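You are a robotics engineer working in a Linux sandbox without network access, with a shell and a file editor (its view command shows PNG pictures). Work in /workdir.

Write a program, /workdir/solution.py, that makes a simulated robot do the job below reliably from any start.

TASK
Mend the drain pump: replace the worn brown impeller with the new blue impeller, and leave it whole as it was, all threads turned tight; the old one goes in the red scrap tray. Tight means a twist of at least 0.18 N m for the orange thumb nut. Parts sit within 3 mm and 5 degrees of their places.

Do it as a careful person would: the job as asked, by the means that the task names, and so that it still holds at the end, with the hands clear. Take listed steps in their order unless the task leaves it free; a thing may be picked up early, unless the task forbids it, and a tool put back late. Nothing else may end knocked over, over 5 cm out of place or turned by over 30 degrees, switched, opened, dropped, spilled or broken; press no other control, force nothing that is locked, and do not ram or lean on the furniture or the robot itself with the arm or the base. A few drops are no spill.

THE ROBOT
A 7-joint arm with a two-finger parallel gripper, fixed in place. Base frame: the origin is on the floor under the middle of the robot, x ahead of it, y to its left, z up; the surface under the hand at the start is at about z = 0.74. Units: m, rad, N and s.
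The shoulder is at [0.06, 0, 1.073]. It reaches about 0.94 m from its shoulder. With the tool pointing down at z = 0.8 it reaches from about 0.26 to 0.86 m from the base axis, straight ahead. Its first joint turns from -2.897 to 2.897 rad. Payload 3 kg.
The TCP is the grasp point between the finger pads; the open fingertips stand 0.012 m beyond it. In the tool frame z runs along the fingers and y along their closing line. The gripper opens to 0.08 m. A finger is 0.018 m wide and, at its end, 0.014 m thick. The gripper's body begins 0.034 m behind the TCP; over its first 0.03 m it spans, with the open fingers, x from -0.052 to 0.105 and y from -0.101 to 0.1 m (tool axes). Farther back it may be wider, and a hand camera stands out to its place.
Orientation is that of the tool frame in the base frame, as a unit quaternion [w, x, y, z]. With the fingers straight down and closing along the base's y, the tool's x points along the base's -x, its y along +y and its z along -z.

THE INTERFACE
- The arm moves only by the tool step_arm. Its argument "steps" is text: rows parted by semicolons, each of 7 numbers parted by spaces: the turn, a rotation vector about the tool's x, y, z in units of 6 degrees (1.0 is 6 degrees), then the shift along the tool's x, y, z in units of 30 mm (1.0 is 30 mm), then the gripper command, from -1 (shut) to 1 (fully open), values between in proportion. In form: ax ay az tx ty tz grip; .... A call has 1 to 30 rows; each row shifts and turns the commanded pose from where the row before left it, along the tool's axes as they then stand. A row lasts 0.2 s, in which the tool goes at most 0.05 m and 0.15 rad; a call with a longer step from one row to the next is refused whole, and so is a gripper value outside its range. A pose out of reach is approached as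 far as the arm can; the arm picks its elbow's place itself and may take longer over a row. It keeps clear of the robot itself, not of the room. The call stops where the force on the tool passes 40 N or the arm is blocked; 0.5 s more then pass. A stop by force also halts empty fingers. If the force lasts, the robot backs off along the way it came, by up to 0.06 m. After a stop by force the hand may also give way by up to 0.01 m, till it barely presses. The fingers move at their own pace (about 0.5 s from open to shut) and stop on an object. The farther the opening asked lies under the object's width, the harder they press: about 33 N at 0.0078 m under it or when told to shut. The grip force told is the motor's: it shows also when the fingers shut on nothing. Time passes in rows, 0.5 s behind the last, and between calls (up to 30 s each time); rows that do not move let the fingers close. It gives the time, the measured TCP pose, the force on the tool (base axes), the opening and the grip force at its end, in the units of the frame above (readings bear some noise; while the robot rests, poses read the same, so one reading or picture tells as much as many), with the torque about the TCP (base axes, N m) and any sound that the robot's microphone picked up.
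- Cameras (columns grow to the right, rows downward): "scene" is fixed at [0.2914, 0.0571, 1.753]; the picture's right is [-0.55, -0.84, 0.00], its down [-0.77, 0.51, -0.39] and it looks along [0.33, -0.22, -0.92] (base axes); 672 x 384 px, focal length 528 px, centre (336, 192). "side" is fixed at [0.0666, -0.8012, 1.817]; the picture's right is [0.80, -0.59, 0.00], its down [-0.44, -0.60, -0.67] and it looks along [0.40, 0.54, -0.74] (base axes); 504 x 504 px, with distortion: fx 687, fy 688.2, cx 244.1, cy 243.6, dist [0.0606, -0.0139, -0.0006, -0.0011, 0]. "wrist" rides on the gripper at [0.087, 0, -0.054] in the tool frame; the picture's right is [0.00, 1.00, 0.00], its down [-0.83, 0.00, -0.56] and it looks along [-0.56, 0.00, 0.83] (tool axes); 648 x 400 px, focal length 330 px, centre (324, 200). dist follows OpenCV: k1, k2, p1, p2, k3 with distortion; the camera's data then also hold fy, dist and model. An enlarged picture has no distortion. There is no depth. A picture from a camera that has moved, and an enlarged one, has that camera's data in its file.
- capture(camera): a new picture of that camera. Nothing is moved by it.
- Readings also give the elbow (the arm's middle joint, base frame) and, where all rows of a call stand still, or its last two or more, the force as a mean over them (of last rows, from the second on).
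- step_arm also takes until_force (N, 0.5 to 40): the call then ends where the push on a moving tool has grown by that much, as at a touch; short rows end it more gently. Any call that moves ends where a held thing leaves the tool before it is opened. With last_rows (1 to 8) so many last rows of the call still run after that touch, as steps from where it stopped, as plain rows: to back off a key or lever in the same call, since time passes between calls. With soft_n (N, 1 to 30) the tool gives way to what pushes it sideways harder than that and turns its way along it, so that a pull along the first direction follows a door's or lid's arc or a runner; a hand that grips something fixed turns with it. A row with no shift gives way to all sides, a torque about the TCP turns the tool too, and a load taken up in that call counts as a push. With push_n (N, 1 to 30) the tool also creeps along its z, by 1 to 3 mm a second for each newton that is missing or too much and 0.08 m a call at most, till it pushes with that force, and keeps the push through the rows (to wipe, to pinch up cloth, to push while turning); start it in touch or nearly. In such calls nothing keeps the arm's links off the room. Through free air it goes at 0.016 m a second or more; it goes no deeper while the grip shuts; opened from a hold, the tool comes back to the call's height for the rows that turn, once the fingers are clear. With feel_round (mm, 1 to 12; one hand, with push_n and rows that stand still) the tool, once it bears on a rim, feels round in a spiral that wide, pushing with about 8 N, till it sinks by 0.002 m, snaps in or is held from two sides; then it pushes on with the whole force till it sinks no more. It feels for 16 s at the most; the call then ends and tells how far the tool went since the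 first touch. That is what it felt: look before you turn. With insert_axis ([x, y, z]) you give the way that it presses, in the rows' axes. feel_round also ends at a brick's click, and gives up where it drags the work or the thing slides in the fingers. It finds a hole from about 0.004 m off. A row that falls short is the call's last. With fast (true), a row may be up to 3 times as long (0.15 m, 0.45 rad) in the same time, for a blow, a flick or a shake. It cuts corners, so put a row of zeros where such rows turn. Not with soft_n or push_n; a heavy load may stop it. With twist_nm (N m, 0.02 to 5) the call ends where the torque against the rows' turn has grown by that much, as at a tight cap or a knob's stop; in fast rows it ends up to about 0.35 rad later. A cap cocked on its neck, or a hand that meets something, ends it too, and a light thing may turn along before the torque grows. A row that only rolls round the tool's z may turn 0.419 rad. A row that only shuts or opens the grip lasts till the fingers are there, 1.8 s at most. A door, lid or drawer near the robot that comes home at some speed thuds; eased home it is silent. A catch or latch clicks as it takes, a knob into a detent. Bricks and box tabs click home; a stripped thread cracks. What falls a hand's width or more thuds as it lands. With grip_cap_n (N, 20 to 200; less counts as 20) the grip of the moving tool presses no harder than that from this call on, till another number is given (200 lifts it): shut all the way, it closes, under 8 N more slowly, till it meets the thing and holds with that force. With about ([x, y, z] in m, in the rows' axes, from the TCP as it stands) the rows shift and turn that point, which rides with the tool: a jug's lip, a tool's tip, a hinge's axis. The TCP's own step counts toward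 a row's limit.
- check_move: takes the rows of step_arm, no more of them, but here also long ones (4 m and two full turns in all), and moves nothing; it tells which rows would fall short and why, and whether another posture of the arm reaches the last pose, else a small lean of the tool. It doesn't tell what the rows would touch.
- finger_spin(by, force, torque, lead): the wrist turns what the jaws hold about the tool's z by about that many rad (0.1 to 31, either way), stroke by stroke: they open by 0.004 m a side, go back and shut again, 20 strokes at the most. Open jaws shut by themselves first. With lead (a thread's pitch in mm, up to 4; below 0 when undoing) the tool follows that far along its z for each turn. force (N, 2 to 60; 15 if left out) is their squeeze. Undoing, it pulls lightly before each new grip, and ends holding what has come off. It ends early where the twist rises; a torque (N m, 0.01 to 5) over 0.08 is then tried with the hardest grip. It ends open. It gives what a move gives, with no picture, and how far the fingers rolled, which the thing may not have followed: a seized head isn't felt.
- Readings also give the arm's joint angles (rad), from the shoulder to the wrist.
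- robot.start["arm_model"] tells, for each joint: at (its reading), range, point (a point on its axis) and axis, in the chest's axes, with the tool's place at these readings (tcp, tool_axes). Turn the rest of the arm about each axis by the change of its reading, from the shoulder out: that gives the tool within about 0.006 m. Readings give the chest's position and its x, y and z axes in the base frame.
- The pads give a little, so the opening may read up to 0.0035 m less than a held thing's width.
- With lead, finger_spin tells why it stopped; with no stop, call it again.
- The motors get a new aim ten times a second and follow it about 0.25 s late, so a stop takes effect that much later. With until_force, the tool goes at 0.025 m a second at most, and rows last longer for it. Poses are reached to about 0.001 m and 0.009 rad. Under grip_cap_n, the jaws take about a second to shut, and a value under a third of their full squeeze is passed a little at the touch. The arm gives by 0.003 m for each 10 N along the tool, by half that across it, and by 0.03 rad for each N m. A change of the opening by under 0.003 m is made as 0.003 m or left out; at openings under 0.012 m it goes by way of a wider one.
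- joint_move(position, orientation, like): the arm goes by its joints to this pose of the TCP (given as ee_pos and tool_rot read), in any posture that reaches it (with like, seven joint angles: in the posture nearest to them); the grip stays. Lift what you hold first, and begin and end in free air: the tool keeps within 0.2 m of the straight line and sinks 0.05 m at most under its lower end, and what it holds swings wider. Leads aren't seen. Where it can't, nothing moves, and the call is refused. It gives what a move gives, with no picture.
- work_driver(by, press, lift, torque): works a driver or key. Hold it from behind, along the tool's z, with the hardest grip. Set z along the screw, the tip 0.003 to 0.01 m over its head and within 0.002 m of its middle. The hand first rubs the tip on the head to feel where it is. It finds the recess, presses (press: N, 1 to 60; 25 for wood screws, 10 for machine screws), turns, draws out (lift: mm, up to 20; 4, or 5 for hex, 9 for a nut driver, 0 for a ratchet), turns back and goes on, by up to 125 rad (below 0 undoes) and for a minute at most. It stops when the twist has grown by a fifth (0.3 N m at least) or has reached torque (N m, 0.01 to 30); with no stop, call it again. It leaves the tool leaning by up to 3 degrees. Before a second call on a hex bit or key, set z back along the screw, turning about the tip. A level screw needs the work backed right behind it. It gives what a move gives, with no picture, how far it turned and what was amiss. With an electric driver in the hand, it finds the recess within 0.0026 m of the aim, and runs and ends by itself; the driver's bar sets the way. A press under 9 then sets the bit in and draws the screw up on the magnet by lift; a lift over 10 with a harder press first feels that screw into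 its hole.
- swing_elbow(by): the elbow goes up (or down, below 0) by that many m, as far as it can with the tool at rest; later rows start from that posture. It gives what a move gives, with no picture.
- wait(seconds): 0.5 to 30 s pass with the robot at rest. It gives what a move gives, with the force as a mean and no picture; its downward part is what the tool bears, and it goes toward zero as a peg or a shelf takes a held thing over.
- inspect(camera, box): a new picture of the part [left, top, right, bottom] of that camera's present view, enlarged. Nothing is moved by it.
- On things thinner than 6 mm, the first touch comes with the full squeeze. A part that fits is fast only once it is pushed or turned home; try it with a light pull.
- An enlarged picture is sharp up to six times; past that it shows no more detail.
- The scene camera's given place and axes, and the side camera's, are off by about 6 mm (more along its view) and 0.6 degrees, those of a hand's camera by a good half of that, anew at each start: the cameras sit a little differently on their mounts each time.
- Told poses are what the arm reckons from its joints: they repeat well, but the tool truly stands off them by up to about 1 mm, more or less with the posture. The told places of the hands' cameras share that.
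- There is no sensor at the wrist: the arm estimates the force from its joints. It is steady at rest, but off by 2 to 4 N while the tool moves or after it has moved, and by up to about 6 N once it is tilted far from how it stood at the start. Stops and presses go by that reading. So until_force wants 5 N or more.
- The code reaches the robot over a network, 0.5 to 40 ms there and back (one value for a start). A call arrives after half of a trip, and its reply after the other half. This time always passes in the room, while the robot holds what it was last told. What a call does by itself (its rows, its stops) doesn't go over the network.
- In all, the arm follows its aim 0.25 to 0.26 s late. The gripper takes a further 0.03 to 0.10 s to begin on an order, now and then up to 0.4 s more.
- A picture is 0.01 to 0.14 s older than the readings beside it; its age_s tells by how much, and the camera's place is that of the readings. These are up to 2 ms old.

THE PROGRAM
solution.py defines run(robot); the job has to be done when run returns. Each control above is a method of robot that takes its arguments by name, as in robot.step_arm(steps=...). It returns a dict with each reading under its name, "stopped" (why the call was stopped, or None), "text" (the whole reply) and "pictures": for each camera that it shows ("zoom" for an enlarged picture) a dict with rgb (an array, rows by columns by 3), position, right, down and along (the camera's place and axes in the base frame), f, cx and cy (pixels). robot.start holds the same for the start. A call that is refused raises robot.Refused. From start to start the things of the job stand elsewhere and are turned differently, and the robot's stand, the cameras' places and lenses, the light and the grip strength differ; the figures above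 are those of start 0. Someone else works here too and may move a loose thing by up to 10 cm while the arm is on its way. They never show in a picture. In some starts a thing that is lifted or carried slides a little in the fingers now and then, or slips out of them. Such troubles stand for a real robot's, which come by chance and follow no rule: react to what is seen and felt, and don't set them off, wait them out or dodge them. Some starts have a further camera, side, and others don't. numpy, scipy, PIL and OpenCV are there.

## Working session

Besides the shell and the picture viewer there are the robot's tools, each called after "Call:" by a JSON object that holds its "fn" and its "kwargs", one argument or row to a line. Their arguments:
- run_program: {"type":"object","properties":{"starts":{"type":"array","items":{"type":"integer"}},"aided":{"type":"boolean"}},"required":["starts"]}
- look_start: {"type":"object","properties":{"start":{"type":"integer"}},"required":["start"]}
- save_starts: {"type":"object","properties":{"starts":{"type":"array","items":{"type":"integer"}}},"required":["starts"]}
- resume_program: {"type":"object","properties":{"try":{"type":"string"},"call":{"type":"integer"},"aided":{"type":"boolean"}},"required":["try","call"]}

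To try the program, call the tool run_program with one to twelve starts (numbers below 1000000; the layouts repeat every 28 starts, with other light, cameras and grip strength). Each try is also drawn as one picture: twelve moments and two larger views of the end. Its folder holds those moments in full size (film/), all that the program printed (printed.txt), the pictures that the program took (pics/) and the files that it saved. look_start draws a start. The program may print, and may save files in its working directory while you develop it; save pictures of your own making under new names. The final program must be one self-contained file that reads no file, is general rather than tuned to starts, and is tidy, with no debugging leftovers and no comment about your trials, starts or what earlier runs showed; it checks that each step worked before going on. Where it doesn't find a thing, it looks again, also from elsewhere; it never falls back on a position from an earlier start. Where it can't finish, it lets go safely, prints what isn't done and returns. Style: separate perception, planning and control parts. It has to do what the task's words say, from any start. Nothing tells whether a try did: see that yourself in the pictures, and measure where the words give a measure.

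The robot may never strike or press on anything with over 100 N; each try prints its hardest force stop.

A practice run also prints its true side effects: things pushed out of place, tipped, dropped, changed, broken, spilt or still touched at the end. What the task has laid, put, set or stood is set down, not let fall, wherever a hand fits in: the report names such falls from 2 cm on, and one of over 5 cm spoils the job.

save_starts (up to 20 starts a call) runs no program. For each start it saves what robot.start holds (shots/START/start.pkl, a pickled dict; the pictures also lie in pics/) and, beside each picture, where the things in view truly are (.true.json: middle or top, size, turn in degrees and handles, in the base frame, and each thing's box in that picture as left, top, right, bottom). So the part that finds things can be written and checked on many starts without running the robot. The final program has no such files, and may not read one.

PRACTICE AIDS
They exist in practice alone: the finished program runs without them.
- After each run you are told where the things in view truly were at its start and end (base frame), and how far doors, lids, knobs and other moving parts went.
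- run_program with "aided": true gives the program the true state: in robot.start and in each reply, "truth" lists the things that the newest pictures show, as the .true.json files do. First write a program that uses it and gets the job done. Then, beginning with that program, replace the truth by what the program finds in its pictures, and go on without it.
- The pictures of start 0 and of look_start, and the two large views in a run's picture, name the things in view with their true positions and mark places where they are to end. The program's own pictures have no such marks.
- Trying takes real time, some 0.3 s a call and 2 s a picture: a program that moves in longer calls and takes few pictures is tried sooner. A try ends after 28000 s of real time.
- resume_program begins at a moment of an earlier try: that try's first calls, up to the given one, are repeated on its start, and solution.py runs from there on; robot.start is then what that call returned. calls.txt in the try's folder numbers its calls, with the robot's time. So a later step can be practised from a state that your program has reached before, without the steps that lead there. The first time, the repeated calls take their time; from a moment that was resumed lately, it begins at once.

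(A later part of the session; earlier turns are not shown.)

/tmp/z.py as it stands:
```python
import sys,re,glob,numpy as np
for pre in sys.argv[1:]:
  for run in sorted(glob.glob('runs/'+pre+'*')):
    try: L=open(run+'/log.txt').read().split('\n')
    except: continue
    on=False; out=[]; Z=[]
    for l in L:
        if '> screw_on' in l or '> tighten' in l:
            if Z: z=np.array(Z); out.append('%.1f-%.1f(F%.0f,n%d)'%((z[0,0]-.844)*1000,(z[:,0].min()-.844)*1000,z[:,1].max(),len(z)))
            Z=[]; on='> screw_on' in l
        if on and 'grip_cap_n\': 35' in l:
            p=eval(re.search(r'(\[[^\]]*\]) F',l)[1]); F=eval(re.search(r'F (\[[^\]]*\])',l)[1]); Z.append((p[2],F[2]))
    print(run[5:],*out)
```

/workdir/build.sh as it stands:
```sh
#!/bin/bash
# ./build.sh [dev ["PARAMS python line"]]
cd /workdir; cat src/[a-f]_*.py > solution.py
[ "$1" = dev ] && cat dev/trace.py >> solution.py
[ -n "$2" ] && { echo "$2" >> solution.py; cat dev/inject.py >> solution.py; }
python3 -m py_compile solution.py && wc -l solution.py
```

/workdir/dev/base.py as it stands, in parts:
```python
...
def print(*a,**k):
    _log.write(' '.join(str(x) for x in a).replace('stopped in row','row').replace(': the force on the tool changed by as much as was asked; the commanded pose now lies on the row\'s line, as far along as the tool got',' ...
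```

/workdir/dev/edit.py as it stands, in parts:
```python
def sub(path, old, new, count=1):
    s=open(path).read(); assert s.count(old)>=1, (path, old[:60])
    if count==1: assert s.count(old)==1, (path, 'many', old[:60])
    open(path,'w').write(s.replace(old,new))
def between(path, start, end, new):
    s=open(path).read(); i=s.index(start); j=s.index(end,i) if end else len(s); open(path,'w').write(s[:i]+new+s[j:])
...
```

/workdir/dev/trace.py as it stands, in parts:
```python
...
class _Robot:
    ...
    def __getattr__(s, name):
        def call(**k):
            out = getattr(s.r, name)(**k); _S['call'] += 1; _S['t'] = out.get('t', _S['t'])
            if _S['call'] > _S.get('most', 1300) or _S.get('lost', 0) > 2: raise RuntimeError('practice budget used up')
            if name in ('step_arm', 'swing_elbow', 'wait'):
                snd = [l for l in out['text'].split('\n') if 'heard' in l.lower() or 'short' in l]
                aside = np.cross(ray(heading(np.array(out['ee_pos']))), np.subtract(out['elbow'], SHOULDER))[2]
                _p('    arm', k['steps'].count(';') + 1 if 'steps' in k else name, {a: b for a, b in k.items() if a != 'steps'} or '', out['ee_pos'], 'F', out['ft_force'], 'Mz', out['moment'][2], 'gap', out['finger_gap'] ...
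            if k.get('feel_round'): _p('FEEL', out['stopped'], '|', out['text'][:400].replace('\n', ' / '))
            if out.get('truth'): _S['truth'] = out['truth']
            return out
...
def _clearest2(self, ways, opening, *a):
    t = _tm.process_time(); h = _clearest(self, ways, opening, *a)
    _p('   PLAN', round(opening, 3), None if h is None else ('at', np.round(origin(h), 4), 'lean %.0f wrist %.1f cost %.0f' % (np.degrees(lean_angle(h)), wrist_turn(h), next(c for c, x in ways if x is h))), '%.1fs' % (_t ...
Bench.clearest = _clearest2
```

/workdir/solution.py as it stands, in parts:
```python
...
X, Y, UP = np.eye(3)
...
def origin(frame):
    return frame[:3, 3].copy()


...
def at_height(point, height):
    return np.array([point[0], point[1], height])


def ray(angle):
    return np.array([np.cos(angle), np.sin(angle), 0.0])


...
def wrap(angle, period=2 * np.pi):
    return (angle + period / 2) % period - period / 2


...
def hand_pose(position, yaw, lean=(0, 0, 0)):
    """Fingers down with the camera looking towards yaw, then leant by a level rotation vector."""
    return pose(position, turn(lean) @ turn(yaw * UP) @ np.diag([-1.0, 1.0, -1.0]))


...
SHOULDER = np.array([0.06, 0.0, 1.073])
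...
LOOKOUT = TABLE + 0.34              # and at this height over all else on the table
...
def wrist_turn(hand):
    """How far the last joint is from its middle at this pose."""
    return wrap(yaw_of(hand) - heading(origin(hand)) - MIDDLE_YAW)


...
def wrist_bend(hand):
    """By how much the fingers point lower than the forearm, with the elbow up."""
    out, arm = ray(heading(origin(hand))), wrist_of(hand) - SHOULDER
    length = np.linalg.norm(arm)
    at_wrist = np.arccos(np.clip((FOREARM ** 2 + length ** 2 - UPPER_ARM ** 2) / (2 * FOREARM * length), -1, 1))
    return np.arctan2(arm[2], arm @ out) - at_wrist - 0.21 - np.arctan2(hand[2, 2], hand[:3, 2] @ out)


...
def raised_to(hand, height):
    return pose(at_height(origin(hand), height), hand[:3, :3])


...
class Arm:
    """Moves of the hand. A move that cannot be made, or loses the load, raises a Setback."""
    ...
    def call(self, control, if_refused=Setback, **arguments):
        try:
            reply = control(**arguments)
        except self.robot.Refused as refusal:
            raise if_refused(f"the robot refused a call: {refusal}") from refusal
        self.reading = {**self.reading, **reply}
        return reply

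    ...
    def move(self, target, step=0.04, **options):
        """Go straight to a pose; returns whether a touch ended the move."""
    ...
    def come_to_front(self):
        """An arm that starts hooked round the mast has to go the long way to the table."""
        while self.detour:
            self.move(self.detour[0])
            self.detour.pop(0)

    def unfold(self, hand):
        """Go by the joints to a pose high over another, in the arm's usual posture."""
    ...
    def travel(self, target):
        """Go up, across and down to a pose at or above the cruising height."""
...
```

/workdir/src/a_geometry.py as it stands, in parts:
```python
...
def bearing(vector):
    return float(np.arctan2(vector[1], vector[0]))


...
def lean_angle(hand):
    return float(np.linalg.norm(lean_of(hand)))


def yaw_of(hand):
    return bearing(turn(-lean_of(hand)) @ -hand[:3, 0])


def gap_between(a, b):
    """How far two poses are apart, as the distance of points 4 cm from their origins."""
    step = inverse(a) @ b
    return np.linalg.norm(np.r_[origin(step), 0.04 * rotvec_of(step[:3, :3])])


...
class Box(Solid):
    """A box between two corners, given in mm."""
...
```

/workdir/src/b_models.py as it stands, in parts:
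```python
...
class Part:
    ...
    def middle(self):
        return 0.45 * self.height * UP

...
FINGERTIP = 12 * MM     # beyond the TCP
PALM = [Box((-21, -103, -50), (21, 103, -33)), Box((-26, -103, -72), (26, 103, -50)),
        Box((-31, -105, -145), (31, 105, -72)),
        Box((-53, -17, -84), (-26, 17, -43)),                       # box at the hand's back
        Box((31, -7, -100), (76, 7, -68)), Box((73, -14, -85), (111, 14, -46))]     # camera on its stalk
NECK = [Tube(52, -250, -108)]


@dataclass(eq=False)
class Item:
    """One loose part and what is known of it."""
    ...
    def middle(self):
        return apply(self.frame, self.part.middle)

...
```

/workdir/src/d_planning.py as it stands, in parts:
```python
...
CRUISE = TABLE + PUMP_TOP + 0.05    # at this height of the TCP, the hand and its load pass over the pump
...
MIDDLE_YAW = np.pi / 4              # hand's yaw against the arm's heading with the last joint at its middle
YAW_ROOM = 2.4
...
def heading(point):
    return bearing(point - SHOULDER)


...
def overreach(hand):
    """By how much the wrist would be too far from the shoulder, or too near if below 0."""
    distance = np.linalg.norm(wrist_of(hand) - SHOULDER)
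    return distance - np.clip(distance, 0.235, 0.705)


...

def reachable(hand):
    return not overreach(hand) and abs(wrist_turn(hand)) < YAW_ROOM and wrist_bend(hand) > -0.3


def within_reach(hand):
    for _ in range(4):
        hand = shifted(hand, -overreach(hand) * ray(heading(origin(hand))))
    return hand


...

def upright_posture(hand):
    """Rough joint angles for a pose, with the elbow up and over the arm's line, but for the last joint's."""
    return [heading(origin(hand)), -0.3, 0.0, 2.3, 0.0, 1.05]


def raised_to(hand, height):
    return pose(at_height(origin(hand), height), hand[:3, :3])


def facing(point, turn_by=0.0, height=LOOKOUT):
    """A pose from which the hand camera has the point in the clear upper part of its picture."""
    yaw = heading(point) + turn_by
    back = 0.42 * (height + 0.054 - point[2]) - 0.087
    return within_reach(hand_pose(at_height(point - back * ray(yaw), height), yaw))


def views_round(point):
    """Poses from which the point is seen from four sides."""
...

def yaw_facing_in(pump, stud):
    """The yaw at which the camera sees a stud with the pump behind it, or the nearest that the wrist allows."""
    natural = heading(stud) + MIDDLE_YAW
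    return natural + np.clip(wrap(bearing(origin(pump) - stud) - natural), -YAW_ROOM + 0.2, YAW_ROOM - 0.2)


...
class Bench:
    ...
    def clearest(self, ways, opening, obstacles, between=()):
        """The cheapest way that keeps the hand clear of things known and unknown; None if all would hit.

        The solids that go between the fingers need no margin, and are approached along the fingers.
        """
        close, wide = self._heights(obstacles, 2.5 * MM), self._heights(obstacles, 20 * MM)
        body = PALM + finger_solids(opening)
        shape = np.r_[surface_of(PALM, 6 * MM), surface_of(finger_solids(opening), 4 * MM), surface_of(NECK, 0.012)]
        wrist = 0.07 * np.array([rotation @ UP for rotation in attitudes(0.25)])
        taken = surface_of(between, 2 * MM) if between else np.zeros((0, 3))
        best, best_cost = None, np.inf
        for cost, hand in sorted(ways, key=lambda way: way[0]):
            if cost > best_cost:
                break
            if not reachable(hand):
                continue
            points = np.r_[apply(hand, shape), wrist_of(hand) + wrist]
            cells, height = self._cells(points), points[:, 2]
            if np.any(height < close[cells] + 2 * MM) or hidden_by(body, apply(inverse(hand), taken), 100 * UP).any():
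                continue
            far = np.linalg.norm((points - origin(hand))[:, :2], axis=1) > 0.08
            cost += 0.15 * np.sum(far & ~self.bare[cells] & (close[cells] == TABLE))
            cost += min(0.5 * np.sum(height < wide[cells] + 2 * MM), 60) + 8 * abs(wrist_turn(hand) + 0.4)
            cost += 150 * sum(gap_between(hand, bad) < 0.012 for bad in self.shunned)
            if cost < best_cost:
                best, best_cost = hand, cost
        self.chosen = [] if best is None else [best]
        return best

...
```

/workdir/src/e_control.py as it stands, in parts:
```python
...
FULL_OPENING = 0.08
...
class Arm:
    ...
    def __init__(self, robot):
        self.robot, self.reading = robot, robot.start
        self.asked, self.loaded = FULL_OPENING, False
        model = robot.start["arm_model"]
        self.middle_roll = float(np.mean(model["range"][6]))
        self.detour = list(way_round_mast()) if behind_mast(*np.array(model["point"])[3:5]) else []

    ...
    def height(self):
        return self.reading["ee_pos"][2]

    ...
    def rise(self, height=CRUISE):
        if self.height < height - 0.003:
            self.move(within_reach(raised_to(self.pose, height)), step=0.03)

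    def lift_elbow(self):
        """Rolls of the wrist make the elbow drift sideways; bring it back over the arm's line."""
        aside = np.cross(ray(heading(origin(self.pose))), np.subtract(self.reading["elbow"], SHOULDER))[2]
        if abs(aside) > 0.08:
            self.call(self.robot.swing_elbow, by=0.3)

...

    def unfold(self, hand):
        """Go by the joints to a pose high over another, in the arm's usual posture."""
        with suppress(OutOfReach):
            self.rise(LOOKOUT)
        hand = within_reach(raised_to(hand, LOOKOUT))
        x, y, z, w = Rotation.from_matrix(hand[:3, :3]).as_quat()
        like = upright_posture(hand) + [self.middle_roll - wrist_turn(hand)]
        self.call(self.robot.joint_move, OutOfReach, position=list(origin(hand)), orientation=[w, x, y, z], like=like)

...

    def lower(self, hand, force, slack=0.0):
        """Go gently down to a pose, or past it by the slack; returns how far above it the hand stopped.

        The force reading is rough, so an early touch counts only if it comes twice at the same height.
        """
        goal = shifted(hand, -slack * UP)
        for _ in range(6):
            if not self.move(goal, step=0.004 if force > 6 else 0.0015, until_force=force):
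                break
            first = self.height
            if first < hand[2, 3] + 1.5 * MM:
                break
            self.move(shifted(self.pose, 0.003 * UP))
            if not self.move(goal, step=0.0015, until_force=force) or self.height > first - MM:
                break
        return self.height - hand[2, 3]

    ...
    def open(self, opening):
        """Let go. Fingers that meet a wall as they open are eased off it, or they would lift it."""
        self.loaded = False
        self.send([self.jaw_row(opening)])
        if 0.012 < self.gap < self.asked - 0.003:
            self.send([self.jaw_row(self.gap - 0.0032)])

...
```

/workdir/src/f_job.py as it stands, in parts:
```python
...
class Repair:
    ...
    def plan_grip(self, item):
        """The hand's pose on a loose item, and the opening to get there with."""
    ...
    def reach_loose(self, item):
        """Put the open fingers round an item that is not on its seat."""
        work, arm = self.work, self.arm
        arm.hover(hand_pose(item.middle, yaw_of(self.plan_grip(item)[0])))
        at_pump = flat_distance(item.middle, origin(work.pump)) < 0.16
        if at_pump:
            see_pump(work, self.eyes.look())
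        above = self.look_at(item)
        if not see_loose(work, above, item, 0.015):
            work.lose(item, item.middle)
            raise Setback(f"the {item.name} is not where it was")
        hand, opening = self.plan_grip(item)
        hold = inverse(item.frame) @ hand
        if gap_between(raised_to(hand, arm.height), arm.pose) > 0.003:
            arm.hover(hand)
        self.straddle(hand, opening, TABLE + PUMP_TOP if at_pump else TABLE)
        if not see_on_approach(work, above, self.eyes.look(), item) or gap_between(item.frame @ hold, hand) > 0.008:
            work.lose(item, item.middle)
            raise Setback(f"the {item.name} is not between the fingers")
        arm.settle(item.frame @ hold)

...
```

```bash
cd /workdir && cat src/[a-f]_*.py > solution.py && cat >> solution.py <<'E'


def run(robot):
    arm = Arm(robot); arm.come_to_front()
    def say(t): print(t, np.round(arm.reading['joint angles'], 2), np.round(arm.reading['elbow'], 2), 'bend %.2f turn %.2f' % (wrist_bend(arm.pose), wrist_turn(arm.pose)), np.round(origin(arm.pose), 3), arm.reading['t'])
    h0 = 1.75
    for r, lean, side, yaw in ((0.45, 0.6, 0.0, np.pi), (0.36, 0.85, 0.3, np.pi), (0.45, 0.5, -0.5, 0)):
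        p = at_height(SHOULDER + r * ray(h0), 0.80)
        d = h0 + side
        hand = hand_pose(p, d + yaw, -lean * np.cross(UP, ray(d)))
        print('want bend %.2f turn %.2f' % (wrist_bend(hand), wrist_turn(hand)), hand[:3, 2])
        arm.travel(hand_pose(at_height(p, LOOKOUT), h0)); say('usual')
        for q5 in (2.5, -2.5):
            top = raised_to(hand, LOOKOUT); x, y, z, w = Rotation.from_matrix(top[:3, :3]).as_quat()
            like = [h0, -0.3, 0, 2.3, q5, 0.3, arm.middle_roll - wrap(wrist_turn(hand) + np.pi)]
            try:
                out = arm.call(robot.joint_move, position=list(origin(top)), orientation=[w, x, y, z], like=like); say('flipped %s' % q5)
                arm.move(raised_to(hand, 0.95)); say('  mid')
                arm.move(hand, step=0.03); say('  low')
                arm.move(top); say('  top')
            except Setback as e: print('  ', e, arm.reading['text'][:300]); say('  fail')
            try: arm.unfold(hand_pose(p, h0)); say('unfolded')
            except Setback as e: print('  ', e)
E
python3 -m py_compile solution.py
```

```text
(no output)
```

Call:
{"fn": "run_program", "kwargs": {
  "starts": [13],
  "aided": true
}}

```text
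start 13: the program ran to its end; ended at 70 s after 35 calls; force stops 0; side effects: none; picture: runs/034_start13/film.png
truly, at the start (base frame, m): pump body middle [0.281, 0.587, 0.79], turned -13.0 degrees; blue impeller middle [-0.02, 0.61, 0.761], turned -160.0 degrees; seal ring middle [0.281, 0.587, 0.819], turned -13.0 degrees; pump cover middle [0.284, 0.6, 0.846], turned -13.0 degrees; orange thumb nut middle [0.293, 0.637, 0.84], turned -13.0 degrees; orange thumb nut middle [0.231, 0.572, 0.84], turned -13.0 degrees; orange thumb nut middle [0.319, 0.551, 0.84], turned -13.0 degrees; worn brown impeller middle [0.281, 0.587, 0.815], turned -13.0 degrees; scrap top [0.539, 0.652, 0.744], turned 34.0 degrees
truly, at the end (base frame, m): pump body middle [0.281, 0.587, 0.79], turned -13.0 degrees; blue impeller middle [-0.02, 0.61, 0.761], turned -160.0 degrees; seal ring middle [0.281, 0.587, 0.819], turned -13.0 degrees; pump cover middle [0.284, 0.6, 0.846], turned -13.0 degrees; orange thumb nut middle [0.293, 0.637, 0.84], turned -13.0 degrees; orange thumb nut middle [0.231, 0.572, 0.84], turned -13.0 degrees; orange thumb nut middle [0.319, 0.551, 0.84], turned -13.0 degrees; worn brown impeller middle [0.281, 0.587, 0.815], turned -13.0 degrees; scrap top [0.539, 0.652, 0.744], turned 34.0 degrees; spares tray middle [-0.011, 0.639, 0.748], turned -1.0 degrees
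2.66 [-0.004  0.354  0.8  ] 43.3
  top [ 2.41 -0.77 -0.51  2.68  2.51 -0.35  0.33] [ 0.21 -0.08  1.35] bend 0.08 turn 2.66 [-0.003  0.354  1.08 ] 45.3
unfolded [ 1.61 -0.6   0.13  2.62  0.08  1.12 -0.07] [ 0.05 -0.11  1.38] bend 1.12 turn -0.79 [-0.004  0.354  1.08 ] 50.5
flipped -2.5 [ 2.04 -0.62 -0.54  2.64 -2.76 -0.32 -0.9 ] [ 0.16 -0.09  1.37] bend 0.07 turn 2.66 [-0.004  0.354  1.08 ] 55.0
  mid [ 2.6  -0.72 -1.33  2.84 -2.67  0.11 -1.41] [ 0.27 -0.03  1.32] bend -0.71 turn 2.66 [-0.004  0.353  0.95 ] 56.4
   the hand does not get to its place t: 60.3
ee_pos: [-0.0041, 0.3532, 0.9103]
tool_rot: [-0.352, 0.474, 0.779, 0.212]
ft_force: [-2.8, 3.1, -1.2]
moment: [-0.19, -0.39, 0.31]
finger_gap: 0.0799
grip_force: 0.0
joint angles: [2.763, -0.824, -1.585, 2.848, -2.738, 0.241, -1.51]
elbow: [0.3069, -0.009, 1.2872]
out of reach, approached as
  fail [ 2.76 -0.82 -1.58  2.85 -2.74  0.24 -1.51] [ 0.31 -0.01  1.29] bend -0.95 turn 2.65 [-0.004  0.353  0.91 ] 60.3
unfolded [ 1.62 -0.6   0.12  2.62  0.07  1.12 -0.06] [ 0.06 -0.11  1.38] bend 1.12 turn -0.78 [-0.004  0.354  1.08 ] 66.0
want bend -0.45 turn -1.29 [ 0.15117359  0.45496746 -0.87758256]
usual [ 1.58 -0.3   0.16  2.37  0.05  1.07 -0.04] [ 0.05 -0.02  1.4 ] bend 1.07 turn -0.78 [-0.02   0.443  1.079] 67.9
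   the robot refused a call: it found no way there; nothing moved t: 67.9
ee_pos: [-0.02, 0.4428, 1.0793]
tool_rot: [-0.002, 0.768, -0.641, 0.002]
ft_force: [-1.5, 0.1, 0.5]
moment: [0.03, -0.2, 0.0]
finger_gap: 0.0799
grip_force: 0.1
joint angles: [1.585, -0.304, 0.157, 2.372, 0.047, 1.07, -0.04]
elbow: [0.047, -0.017, 1.3991]
joints allow a turn about the tool's
  fail [ 1.58 -0.3   0.16  2.37  0.05  1.07 -0.04] [ 0.05 -0.02  1.4 ] bend 1.07 turn -0.78 [-0.02   0.443  1.079] 67.9
unfolded [ 1.7  -0.3   0.05  2.37  0.01  1.07 -0.01] [ 0.06 -0.02  1.4 ] bend 1.07 turn -0.78 [-0.021  0.442  1.08 ] 68.8
   the robot refused a call: it found no way there; nothing moved t: 68.8
ee_pos: [-0.0207, 0.4422, 1.0798]
tool_rot: [-0.002, 0.768, -0.64, 0.002]
ft_force: [-0.6, 1.3, 0.0]
moment: [-0.11, -0.13, -0.08]
finger_gap: 0.0799
grip_force: 0.0
joint angles: [1.702, -0.3, 0.047, 2.372, 0.01, 1.07, -0.009]
elbow: [0.058, -0.0151, 1.399]
chest position: [-0.0, 0.0, 1.073
  fail [ 1.7  -0.3   0.05  2.37  0.01  1.07 -0.01] [ 0.06 -0.02  1.4 ] bend 1.07 turn -0.78 [-0.021  0.442  1.08 ] 68.8
unfolded [ 1.7  -0.3   0.05  2.37  0.01  1.07 -0.01] [ 0.06 -0.02  1.4 ] bend 1.07 turn -0.79 [-0.02   0.442  1.08 ] 69.6
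```

```bash
cd /workdir && ./build.sh && grep -vE '^(ee_pos|tool_rot|ft_force|moment|finger_gap|grip_force|joint angles|elbow|chest)' runs/034_start13/printed.txt | cut -c1-200 | head -30
```

```text
2039 solution.py
want bend -0.71 turn 2.36 [-0.10064529  0.55560026 -0.82533561]
usual [ 1.31 -0.32  0.42  2.37  0.15  1.08 -0.12] [ 0.02 -0.02  1.4 ] bend 1.07 turn -0.78 [-0.02   0.443  1.08 ] 4.8
flipped 2.5 [ 2.56 -0.24 -0.65  2.24  2.7  -0.54  0.45] [0.1  0.04 1.4 ] bend 0.26 turn 2.36 [-0.021  0.443  1.08 ] 9.7
  mid [ 2.44 -0.02 -0.58  2.42  2.68 -0.16  0.55] [0.04 0.07 1.39] bend -0.21 turn 2.36 [-0.019  0.442  0.95 ] 11.0
  low [ 2.31  0.38 -0.46  2.43  2.85  0.24  0.49] [-0.04  0.16  1.34] bend -0.71 turn 2.35 [-0.021  0.443  0.8  ] 12.8
  top [ 2.37 -0.22 -0.5   2.22  2.83 -0.52  0.32] [0.09 0.03 1.4 ] bend 0.27 turn 2.36 [-0.02   0.442  1.081] 14.9
unfolded [ 1.7  -0.3   0.04  2.37  0.02  1.07 -0.02] [ 0.06 -0.02  1.4 ] bend 1.07 turn -0.78 [-0.02   0.442  1.08 ] 19.4
flipped -2.5 [ 0.8  -0.28  0.74  2.26 -2.58 -0.55 -0.56] [-0.    0.02  1.39] bend 0.26 turn 2.35 [-0.021  0.442  1.08 ] 23.8
  mid [ 0.88 -0.03  0.72  2.43 -2.56 -0.16 -0.69] [0.05 0.08 1.39] bend -0.21 turn 2.36 [-0.019  0.443  0.95 ] 25.4
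  low [ 0.93  0.44  0.68  2.45 -2.7   0.28 -0.74] [0.13 0.18 1.33] bend -0.71 turn 2.36 [-0.02   0.443  0.8  ] 27.1
  top [ 0.9  -0.26  0.67  2.25 -2.66 -0.54 -0.49] [0.01 0.02 1.39] bend 0.26 turn 2.35 [-0.019  0.442  1.08 ] 29.4
unfolded [ 1.67 -0.3   0.08  2.37  0.02  1.07 -0.02] [ 0.06 -0.01  1.4 ] bend 1.07 turn -0.78 [-0.021  0.443  1.08 ] 33.8
want bend -1.36 turn 2.66 [-0.34639488  0.66665796 -0.65998315]
usual [ 1.7  -0.6   0.05  2.62  0.03  1.12 -0.02] [ 0.07 -0.11  1.38] bend 1.12 turn -0.79 [-0.004  0.355  1.081] 35.6
flipped 2.5 [ 2.4  -0.76 -0.5   2.68  2.54 -0.35  0.3 ] [ 0.21 -0.08  1.35] bend 0.07 turn 2.65 [-0.004  0.354  1.079] 40.2
  mid [ 2.16 -0.44 -0.42  2.86  2.54  0.14  0.28] [ 0.13 -0.04  1.39] bend -0.71 turn 2.66 [-0.004  0.355  0.95 ] 41.5
  low [ 2.13  0.17 -0.42  2.86  2.7   0.75  0.16] [0.02 0.13 1.37] bend -1.36 turn 2.66 [-0.004  0.354  0.8  ] 43.3
  top [ 2.41 -0.77 -0.51  2.68  2.51 -0.35  0.33] [ 0.21 -0.08  1.35] bend 0.08 turn 2.66 [-0.003  0.354  1.08 ] 45.3
unfolded [ 1.61 -0.6   0.13  2.62  0.08  1.12 -0.07] [ 0.05 -0.11  1.38] bend 1.12 turn -0.79 [-0.004  0.354  1.08 ] 50.5
flipped -2.5 [ 2.04 -0.62 -0.54  2.64 -2.76 -0.32 -0.9 ] [ 0.16 -0.09  1.37] bend 0.07 turn 2.66 [-0.004  0.354  1.08 ] 55.0
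  mid [ 2.6  -0.72 -1.33  2.84 -2.67  0.11 -1.41] [ 0.27 -0.03  1.32] bend -0.71 turn 2.66 [-0.004  0.353  0.95 ] 56.4
   the hand does not get to its place t: 60.3
out of reach, approached as
  fail [ 2.76 -0.82 -1.58  2.85 -2.74  0.24 -1.51] [ 0.31 -0.01  1.29] bend -0.95 turn 2.65 [-0.004  0.353  0.91 ] 60.3
unfolded [ 1.62 -0.6   0.12  2.62  0.07  1.12 -0.06] [ 0.06 -0.11  1.38] bend 1.12 turn -0.78 [-0.004  0.354  1.08 ] 66.0
want bend -0.45 turn -1.29 [ 0.15117359  0.45496746 -0.87758256]
usual [ 1.58 -0.3   0.16  2.37  0.05  1.07 -0.04] [ 0.05 -0.02  1.4 ] bend 1.07 turn -0.78 [-0.02   0.443  1.079] 67.9
   the robot refused a call: it found no way there; nothing moved t: 67.9
joints allow a turn about the tool's
  fail [ 1.58 -0.3   0.16  2.37  0.05  1.07 -0.04] [ 0.05 -0.02  1.4 ] bend 1.07 turn -0.78 [-0.02   0.443  1.079] 67.9
```

View /workdir/runs/034_start13/film.png

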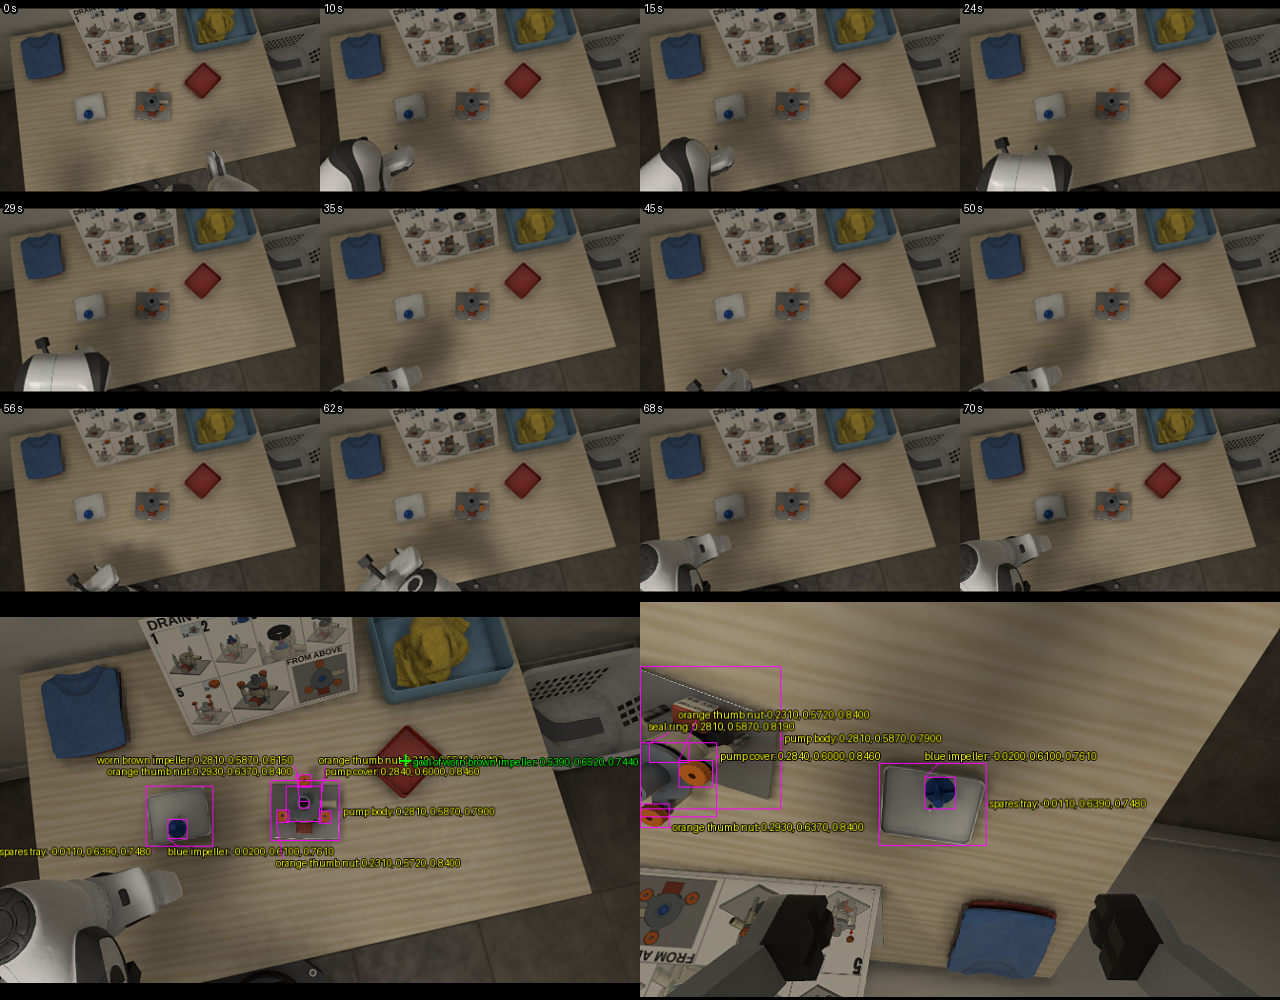

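```bash
cd /workdir && python3 - <<'E'
exec(open('/workdir/dev/edit.py').read())
sub(B,'''PALM = [Box((-21, -103, -50), (21, 103, -33)), Box((-26, -103, -72), (26, 103, -50)),
        Box((-31, -105, -145), (31, 105, -72)),
        Box((-53, -17, -84), (-26, 17, -43)),                       # box at the hand's back
        Box((31, -7, -100), (76, 7, -68)), Box((73, -14, -85), (111, 14, -46))]     # camera on its stalk
''','''PALM = [
    Box((-22, -103, -50), (22, 103, -33)),                          # the gripper's body, which widens upwards
    Box((-27, -103, -72), (27, 103, -50)),
    Box((-33, -105, -145), (33, 105, -72)),
    Box((-53, -17, -84), (-27, 17, -43)),                           # box at its back
    Box((33, -7, -100), (73, 7, -68)),                              # stalk
    Box((73, -15, -85), (112, 15, -46)),                            # camera
]
''')
sub(D,'''def reachable(hand):
    return not overreach(hand) and abs(wrist_turn(hand)) < YAW_ROOM and wrist_bend(hand) > -0.3
''','''def needs_wrist_over(hand):
    """Whether the fingers point so far outwards that the wrist has to be turned over."""
    return wrist_bend(hand) < -0.35


def reachable(hand):
    if needs_wrist_over(hand):
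        return not overreach(hand) and abs(wrap(wrist_turn(hand) + np.pi)) < YAW_ROOM - 0.4
    return not overreach(hand) and abs(wrist_turn(hand)) < YAW_ROOM
''')
sub(D,'''def upright_posture(hand):
    """Rough joint angles for a pose, with the elbow up and over the arm's line, but for the last joint's."""
    return [heading(origin(hand)), -0.3, 0.0, 2.3, 0.0, 1.05]
''','''def upright_posture(hand):
    """Rough joint angles for a pose, with the elbow up and over the arm's line; the last is from its middle."""
    return np.array([heading(origin(hand)), -0.3, 0.0, 2.3, 0.0, 1.05, -wrist_turn(hand)])


def turning_pose(hand):
    """A high pose on the way to another that the arm reaches with its wrist either way up."""
    angle = heading(origin(hand))
    return hand_pose(at_height(SHOULDER + 0.42 * ray(angle), LOOKOUT), angle + np.pi, 0.8 * ray(angle - np.pi / 2))


def overturned_posture(hand):
    """Rough joint angles for the turning pose, with the wrist turned over to the side that the hand leans to."""
    angle = heading(origin(hand))
    side = 1 if wrap(bearing(hand[:3, 2]) - angle) > 0 else -1
    return np.array([angle + 0.6 * side, -0.5, -0.5 * side, 2.5, 2.6 * side, -0.35, 0.8 + 0.5 * side])
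''')
sub(D,'''def yaw_facing_in(pump, stud):
    """The yaw at which the camera sees a stud with the pump behind it, or the nearest that the wrist allows."""
    natural = heading(stud) + MIDDLE_YAW
    return natural + np.clip(wrap(bearing(origin(pump) - stud) - natural), -YAW_ROOM + 0.2, YAW_ROOM - 0.2)
''','''def nearest_yaw(point, yaw):
    """The yaw, or the nearest to it that the wrist allows over a point."""
    natural = heading(point) + MIDDLE_YAW
    return natural + np.clip(wrap(yaw - natural), -YAW_ROOM + 0.2, YAW_ROOM - 0.2)


def yaw_facing_in(pump, stud):
    """The yaw at which the camera sees a stud with the pump behind it."""
    return nearest_yaw(stud, bearing(origin(pump) - stud))
''')
sub(D,'''            cost += 150 * sum(gap_between(hand, bad) < 0.012 for bad in self.shunned)
''','''            cost += 150 * sum(gap_between(hand, bad) < 0.012 for bad in self.shunned) + 300 * needs_wrist_over(hand)
''')
sub(E,'''        self.asked, self.loaded = FULL_OPENING, False
''','''        self.asked, self.loaded, self.wrist_over = FULL_OPENING, False, False
''')
between(E,'''    def unfold(self, hand):''','''    def lower(self''','''    def by_joints(self, hand, posture):
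        x, y, z, w = Rotation.from_matrix(hand[:3, :3]).as_quat()
        like = [*posture[:6], posture[6] + self.middle_roll]
        self.call(self.robot.joint_move, OutOfReach, position=list(origin(hand)), orientation=[w, x, y, z], like=like)

    def unfold(self, hand):
        """Go by the joints to a pose high over another, in the arm's usual posture."""
        with suppress(OutOfReach):
            self.rise()
            self.move(turning_pose(self.pose) if self.wrist_over else within_reach(raised_to(self.pose, LOOKOUT)))
        hand = within_reach(raised_to(hand, LOOKOUT))
        self.by_joints(hand, upright_posture(hand))
        self.wrist_over = False

    def turn_wrist_over(self, hand):
        self.travel(facing(origin(turning_pose(hand))))
        self.by_joints(turning_pose(hand), overturned_posture(hand))
        self.wrist_over = True

    def travel(self, target):
        """Go up, across and down to a pose at or above the cruising height."""
        if self.wrist_over:
            self.unfold(target)
        try:
            self.rise(target[2, 3])
            self.lift_elbow()
            if self.height > target[2, 3] + 0.01:
                self.move(within_reach(raised_to(target, self.height)))
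            self.move(target)
        except OutOfReach:
            self.unfold(target)
            self.move(target)
        self.move(target)

    def hover(self, hand):
        """Go to the cruising height over a pose, and higher if the hand leans before or after."""
        lean = max(lean_angle(hand), lean_angle(self.pose))
        above = within_reach(raised_to(hand, CRUISE + np.clip(0.15 * (lean - 0.05), 0, 0.06)))
        if needs_wrist_over(hand):
            self.turn_wrist_over(hand)
            self.move(above)
        else:
            self.travel(above)

''')
sub(F,'''        arm.hover(hand_pose(item.middle, yaw_of(self.plan_grip(item)[0])))
''','''        arm.hover(hand_pose(item.middle, nearest_yaw(item.middle, yaw_of(self.plan_grip(item)[0]))))
''')
E
grep -n "def lower" -B3 -A3 src/e_control.py; cat dev/edit.py; cat dev/mkresume.py; cat dev/inject.py; cat dev/flip.txt
```

```text
195-        else:
196-            self.travel(above)
197-
198:    def lower(self, hand, force, slack=0.0):
199-        """Go gently down to a pose, or past it by the slack; returns how far above it the hand stopped.
200-
201-        The force reading is rough, so an early touch counts only if it comes twice at the same height.
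def sub(path, old, new, count=1):
    s=open(path).read(); assert s.count(old)>=1, (path, old[:60])
    if count==1: assert s.count(old)==1, (path, 'many', old[:60])
    open(path,'w').write(s.replace(old,new))
def between(path, start, end, new):
    s=open(path).read(); i=s.index(start); j=s.index(end,i) if end else len(s); open(path,'w').write(s[:i]+new+s[j:])
A,B,C,D,E,F=['/workdir/src/'+n for n in ('a_geometry.py','b_models.py','c_perception.py','d_planning.py','e_control.py','f_job.py')]
T='/workdir/dev/trace.py'
"""python3 dev/mkresume.py RUN CALL 'python lines using job, w'  -> solution.py that goes on from that state"""
exec(open('/workdir/dev/vis.py').read())
import base64,subprocess
run,call,body=sys.argv[1],int(sys.argv[2]),sys.argv[3]
vs=views_of(run); d=vs[min(n for n in vs if n>=call)]
st=pickle.load(open('shots/%d/start.pkl'%(int(run.split('start')[1])%28),'rb'))
L=lambda x: x.tolist() if isinstance(x,np.ndarray) else x
state=dict(pump=L(d['pump']),tray=L(d['tray']),items=[[L(x) for x in i] for i in d['items']],corr=L(inverse(d['told'])@d['frame']),wood=L(d['wood']),model=st['arm_model'])
subprocess.run(['./build.sh','dev'])
open('solution.py','a').write('''
_ST=%r
def _go(robot):
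    A=lambda x: None if x is None else np.array(x)
    robot.start={**robot.start,**robot.capture(camera='wrist'),'arm_model':_ST['model']}
    _S['most']=330; job=Repair(robot); w=job.work; _S['job']=job; job.arm.detour=[]; job.arm.asked=max(job.arm.gap,0.02)
    w.pump,w.tray=A(_ST['pump']),A(_ST['tray']); job.eyes.correction,job.eyes.wood=A(_ST['corr']),A(_ST['wood'])
    for it,(name,seat,fitted,frame,grip,height) in zip(w.items,_ST['items']):
        it.fitted,it.frame,it.height=fitted,A(frame),height
        if not fitted and frame is None: it.near=origin(job.arm.pose)
    job.map_table()
    %s
    job.withdraw()
_run=_go
'''%(state,body.replace('\n','\n    ')))

# ---- practice only: made-up slips over the pump and aiming errors ----
_I = dict(rng=None, at=None, left=3)
_lift = Repair.lift
def _lift2(self, item):
    rng = _I['rng']; _I['at'] = None; was = item.fitted
    if not _lift(self, item): return False
    chance = {'thumb nut': DROP_NUT, 'cover': DROP_COVER, 'seal ring': DROP_RING}.get(item.name, DROP_IMP)
    if _I['left'] and not getattr(item, 'dropped', 0) and rng.random() < chance:
        _I['at'] = (was, origin(self.work.seat(item)), rng.uniform(0.005, 0.09), item)
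    return True
Repair.lift = _lift2
_step = Arm.step
def _step2(self, rows, **o):
    if self.loaded and _I['at'] and not o:
        away, seat, d, item = _I['at']; P = self.pose
        for i, row in enumerate(rows):
            Q = P @ pose(row[3:6] * 0.03, turn(row[:3] * np.radians(6)))
            a, b = flat_distance(origin(P), seat), flat_distance(origin(Q), seat); P = Q
            if item is _S['job'].work.held and P[2, 3] > 0.9 and abs(a - b) > 0.004 and (a <= d + 0.02 < b if away else a > d + 0.04 >= b):
                _I['at'] = None; _I['left'] -= 1; item.dropped = 1; _p('!! INJECT drop', item.name, 'away' if away else 'towards', round(d, 3))
                rows = [r.copy() for r in rows[:i + 3]]
                for r in rows[i:]: r[6] = min(1, 2 * (item.part.width + 0.02) / 0.08 - 1)
                last = self.row(); rows += [np.r_[last[:6], rows[-1][6]], last, last]
                break
    return _step(self, rows, **o)
Arm.step = _step2
_aim = Repair.aim
def _aim2(self, item, yaw, height):
    h = _aim(self, item, yaw, height); rng = _I['rng']
    if height < item.part.entry + 0.005 and rng.random() < AIM_ERROR:
        e = rng.uniform(0.0012, 0.0025) * ray(rng.uniform(0, 6.28)); _p('!! INJECT aim', item.name, np.round(e * 1000, 1)); _I['err'] = e; return shifted(h, e)
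    return h
Repair.aim = _aim2
_lower = Arm.lower
def _lower2(self, hand, *a, **k):
    e = _I.pop('err', None); return _lower(self, hand if e is None else shifted(hand, e), *a, **k)
Arm.lower = _lower2
_check = Repair.check_scrap
def _check2(self, item):
    if RECHECK and not _I.get('done'):
        _I['done'] = 1
        for nut in self.work.nuts[:2]:
            yaw = self.reach_nut(nut); _p('RECHECK'); self.holds_twist(yaw); self.arm.send(self.arm.roll_back(yaw)); self.arm.rise()
    _check(self, item)
Repair.check_scrap = _check2
_run2 = run
def run(robot):
    _I['rng'] = np.random.default_rng(int(abs(robot.start['pictures']['scene']['position'][0]) * 1e7) + SEED); _run2(robot)
g=globals(); go,so,tr=grips_of,settings_of,Arm.trundle
g['grips_of']=lambda *a:[(1000*h[2,0]+1000*h[2,3],h) for c,h in go(*a)]
g['settings_of']=lambda it,p:[(-400*tilt_of(h@it.grip)+3000*h[2,3],h) for c,h in so(it,p)]
Arm.trundle=lambda s,way: tr(s,-1.5*way)
print(job.persist(job.park,(w.ring,)))
g['grips_of'],g['settings_of'],Arm.trundle=go,so,tr
_p('!! NOW RECOVER')
print(job.persist(job.fit,(w.ring,)))
```

```bash
cd /workdir && python3 - <<'E'
exec(open('/workdir/dev/edit.py').read())
sub(E,'''            self.rise()
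            self.move(turning_pose(self.pose) if self.wrist_over else within_reach(raised_to(self.pose, LOOKOUT)))
''','''            if self.wrist_over:
                self.move(turning_pose(self.pose))
            self.rise(LOOKOUT)
''')
sub(E,'''        self.travel(facing(origin(turning_pose(hand))))
        self.by_joints(turning_pose(hand), overturned_posture(hand))
''','''        start = turning_pose(hand)
        self.travel(hand_pose(origin(start), heading(origin(start))))
        self.by_joints(start, overturned_posture(hand))
''')
sub(E,'''        if self.wrist_over:
            self.unfold(target)
        try:
''','''        if self.wrist_over:
            self.rise()
            self.unfold(target)
        try:
''')
sub(T,"if name in ('step_arm', 'swing_elbow', 'wait'):","if name in ('step_arm', 'swing_elbow', 'wait', 'joint_move'):")
sub(T,"'q7', out['joint angles'][6],","'q567', out['joint angles'][4:],")
sub(T,"'lean %.0f wrist %.1f cost %.0f' % (np.degrees(lean_angle(h)), wrist_turn(h),","'lean %.0f bend %.2f wrist %.1f cost %.0f' % (np.degrees(lean_angle(h)), wrist_bend(h), wrist_turn(h),")
E
grep -l "q7" dev/*.py /tmp/z.py
python3 dev/mkresume.py 032_start66 620 "g=globals(); go=grips_of; n=w.nuts[2]
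g['grips_of']=lambda *a:[(c-400*needs_wrist_over(h),h) for c,h in go(*a)]
print(job.persist(job.hold_straight,(n,),4))
g['grips_of']=go
for turn_by,r in ((0.5,0.072),(-0.3,0.07)):
    c=origin(w.pump); p=c-r*ray(heading(c)+turn_by); job.arm.travel(hand_pose(at_height(p,CRUISE),heading(c))); job.arm.move(raised_to(job.arm.pose,TABLE+0.125)); _p('!! DROP'); job.arm.open(0.045); w.lose(n,p); job.arm.rise()
    print(job.persist(job.hold_straight,(n,),4))
    if w.held is None: break"
```

```text
dev/base.py
dev/turns.py
2179 solution.py
```

Call:
{"fn": "resume_program", "kwargs": {
  "try": "032_start66",
  "call": 620,
  "aided": true
}}

```text
start 66: the program crashed; ended at 1143 s after 100 calls; force stops 0; side effects: dp nut2 is still touched; picture: runs/035_start66/film.png
truly, at the start (base frame, m): pump body middle [0.127, 0.568, 0.79], turned -55.0 degrees; blue impeller middle [-0.164, 0.653, 0.761], turned -6.0 degrees; seal ring middle [0.127, 0.568, 0.819], turned -55.0 degrees; pump cover middle [0.138, 0.576, 0.846], turned -55.0 degrees; orange thumb nut middle [0.17, 0.598, 0.84], turned -55.0 degrees; orange thumb nut middle [0.08, 0.59, 0.84], turned -55.0 degrees; orange thumb nut middle [0.132, 0.516, 0.84], turned -55.0 degrees; worn brown impeller middle [0.127, 0.568, 0.815], turned -55.0 degrees; scrap top [0.438, 0.685, 0.744], turned -21.0 degrees; spares tray middle [-0.164, 0.653, 0.748], turned -6.0 degrees
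truly, at the end (base frame, m): pump body middle [0.128, 0.568, 0.79], turned -55.0 degrees; blue impeller middle [0.128, 0.569, 0.815], turned 16.0 degrees; seal ring middle [0.128, 0.569, 0.819], turned -56.0 degrees; pump cover middle [0.139, 0.576, 0.846], turned -55.0 degrees; orange thumb nut middle [0.17, 0.598, 0.84], turned 86.0 degrees; orange thumb nut middle [0.08, 0.59, 0.84], turned 161.0 degrees; orange thumb nut middle [0.108, 0.492, 0.881], turned -135.0 degrees; worn brown impeller middle [0.423, 0.673, 0.761], turned -150.0 degrees; scrap top [0.438, 0.685, 0.744], turned -21.0 degrees; spares tray middle [-0.164, 0.653, 0.748], turned -6.0 degrees; red scrap tray middle [0.438, 0.685, 0.754], turned -21.0 degrees
the hand does not get to its place
Traceback (most recent call last):
  File "solution.py", line 2169, in run
    try: _run(_Robot(robot))
         ~~~~^^^^^^^^^^^^^^^
  File "solution.py", line 2196, in _go
    c=origin(w.pump); p=c-r*ray(heading(c)+turn_by); job.arm.travel(hand_pose(at_height(p,CRUISE),heading(c))); job.arm.move(raised_to(job.arm.pose,TABLE+0.125)); _p('!! DROP'); job.arm.open(0.045); w.lose(n,p); job.arm.rise()
                                                     ~~~~~~~~~~~~~~^^^^^^^^^^^^^^^^^^^^^^^^^^^^^^^^^^^^^^^^^^^
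  File "solution.py", line 1492, in travel
    self.rise()
    ~~~~~~~~~^^
  File "solution.py", line 1454, in rise
    self.move(within_reach(raised_to(self.pose, height)), step=0.03)
    ~~~~~~~~~^^^^^^^^^^^^^^^^^^^^^^^^^^^^^^^^^^^^^^^^^^^^^^^^^^^^^^^
  File "solution.py", line 1439, in move
    raise OutOfReach("the hand does not get to its place")
<run_path>.OutOfReach: the hand does not get to its place
```

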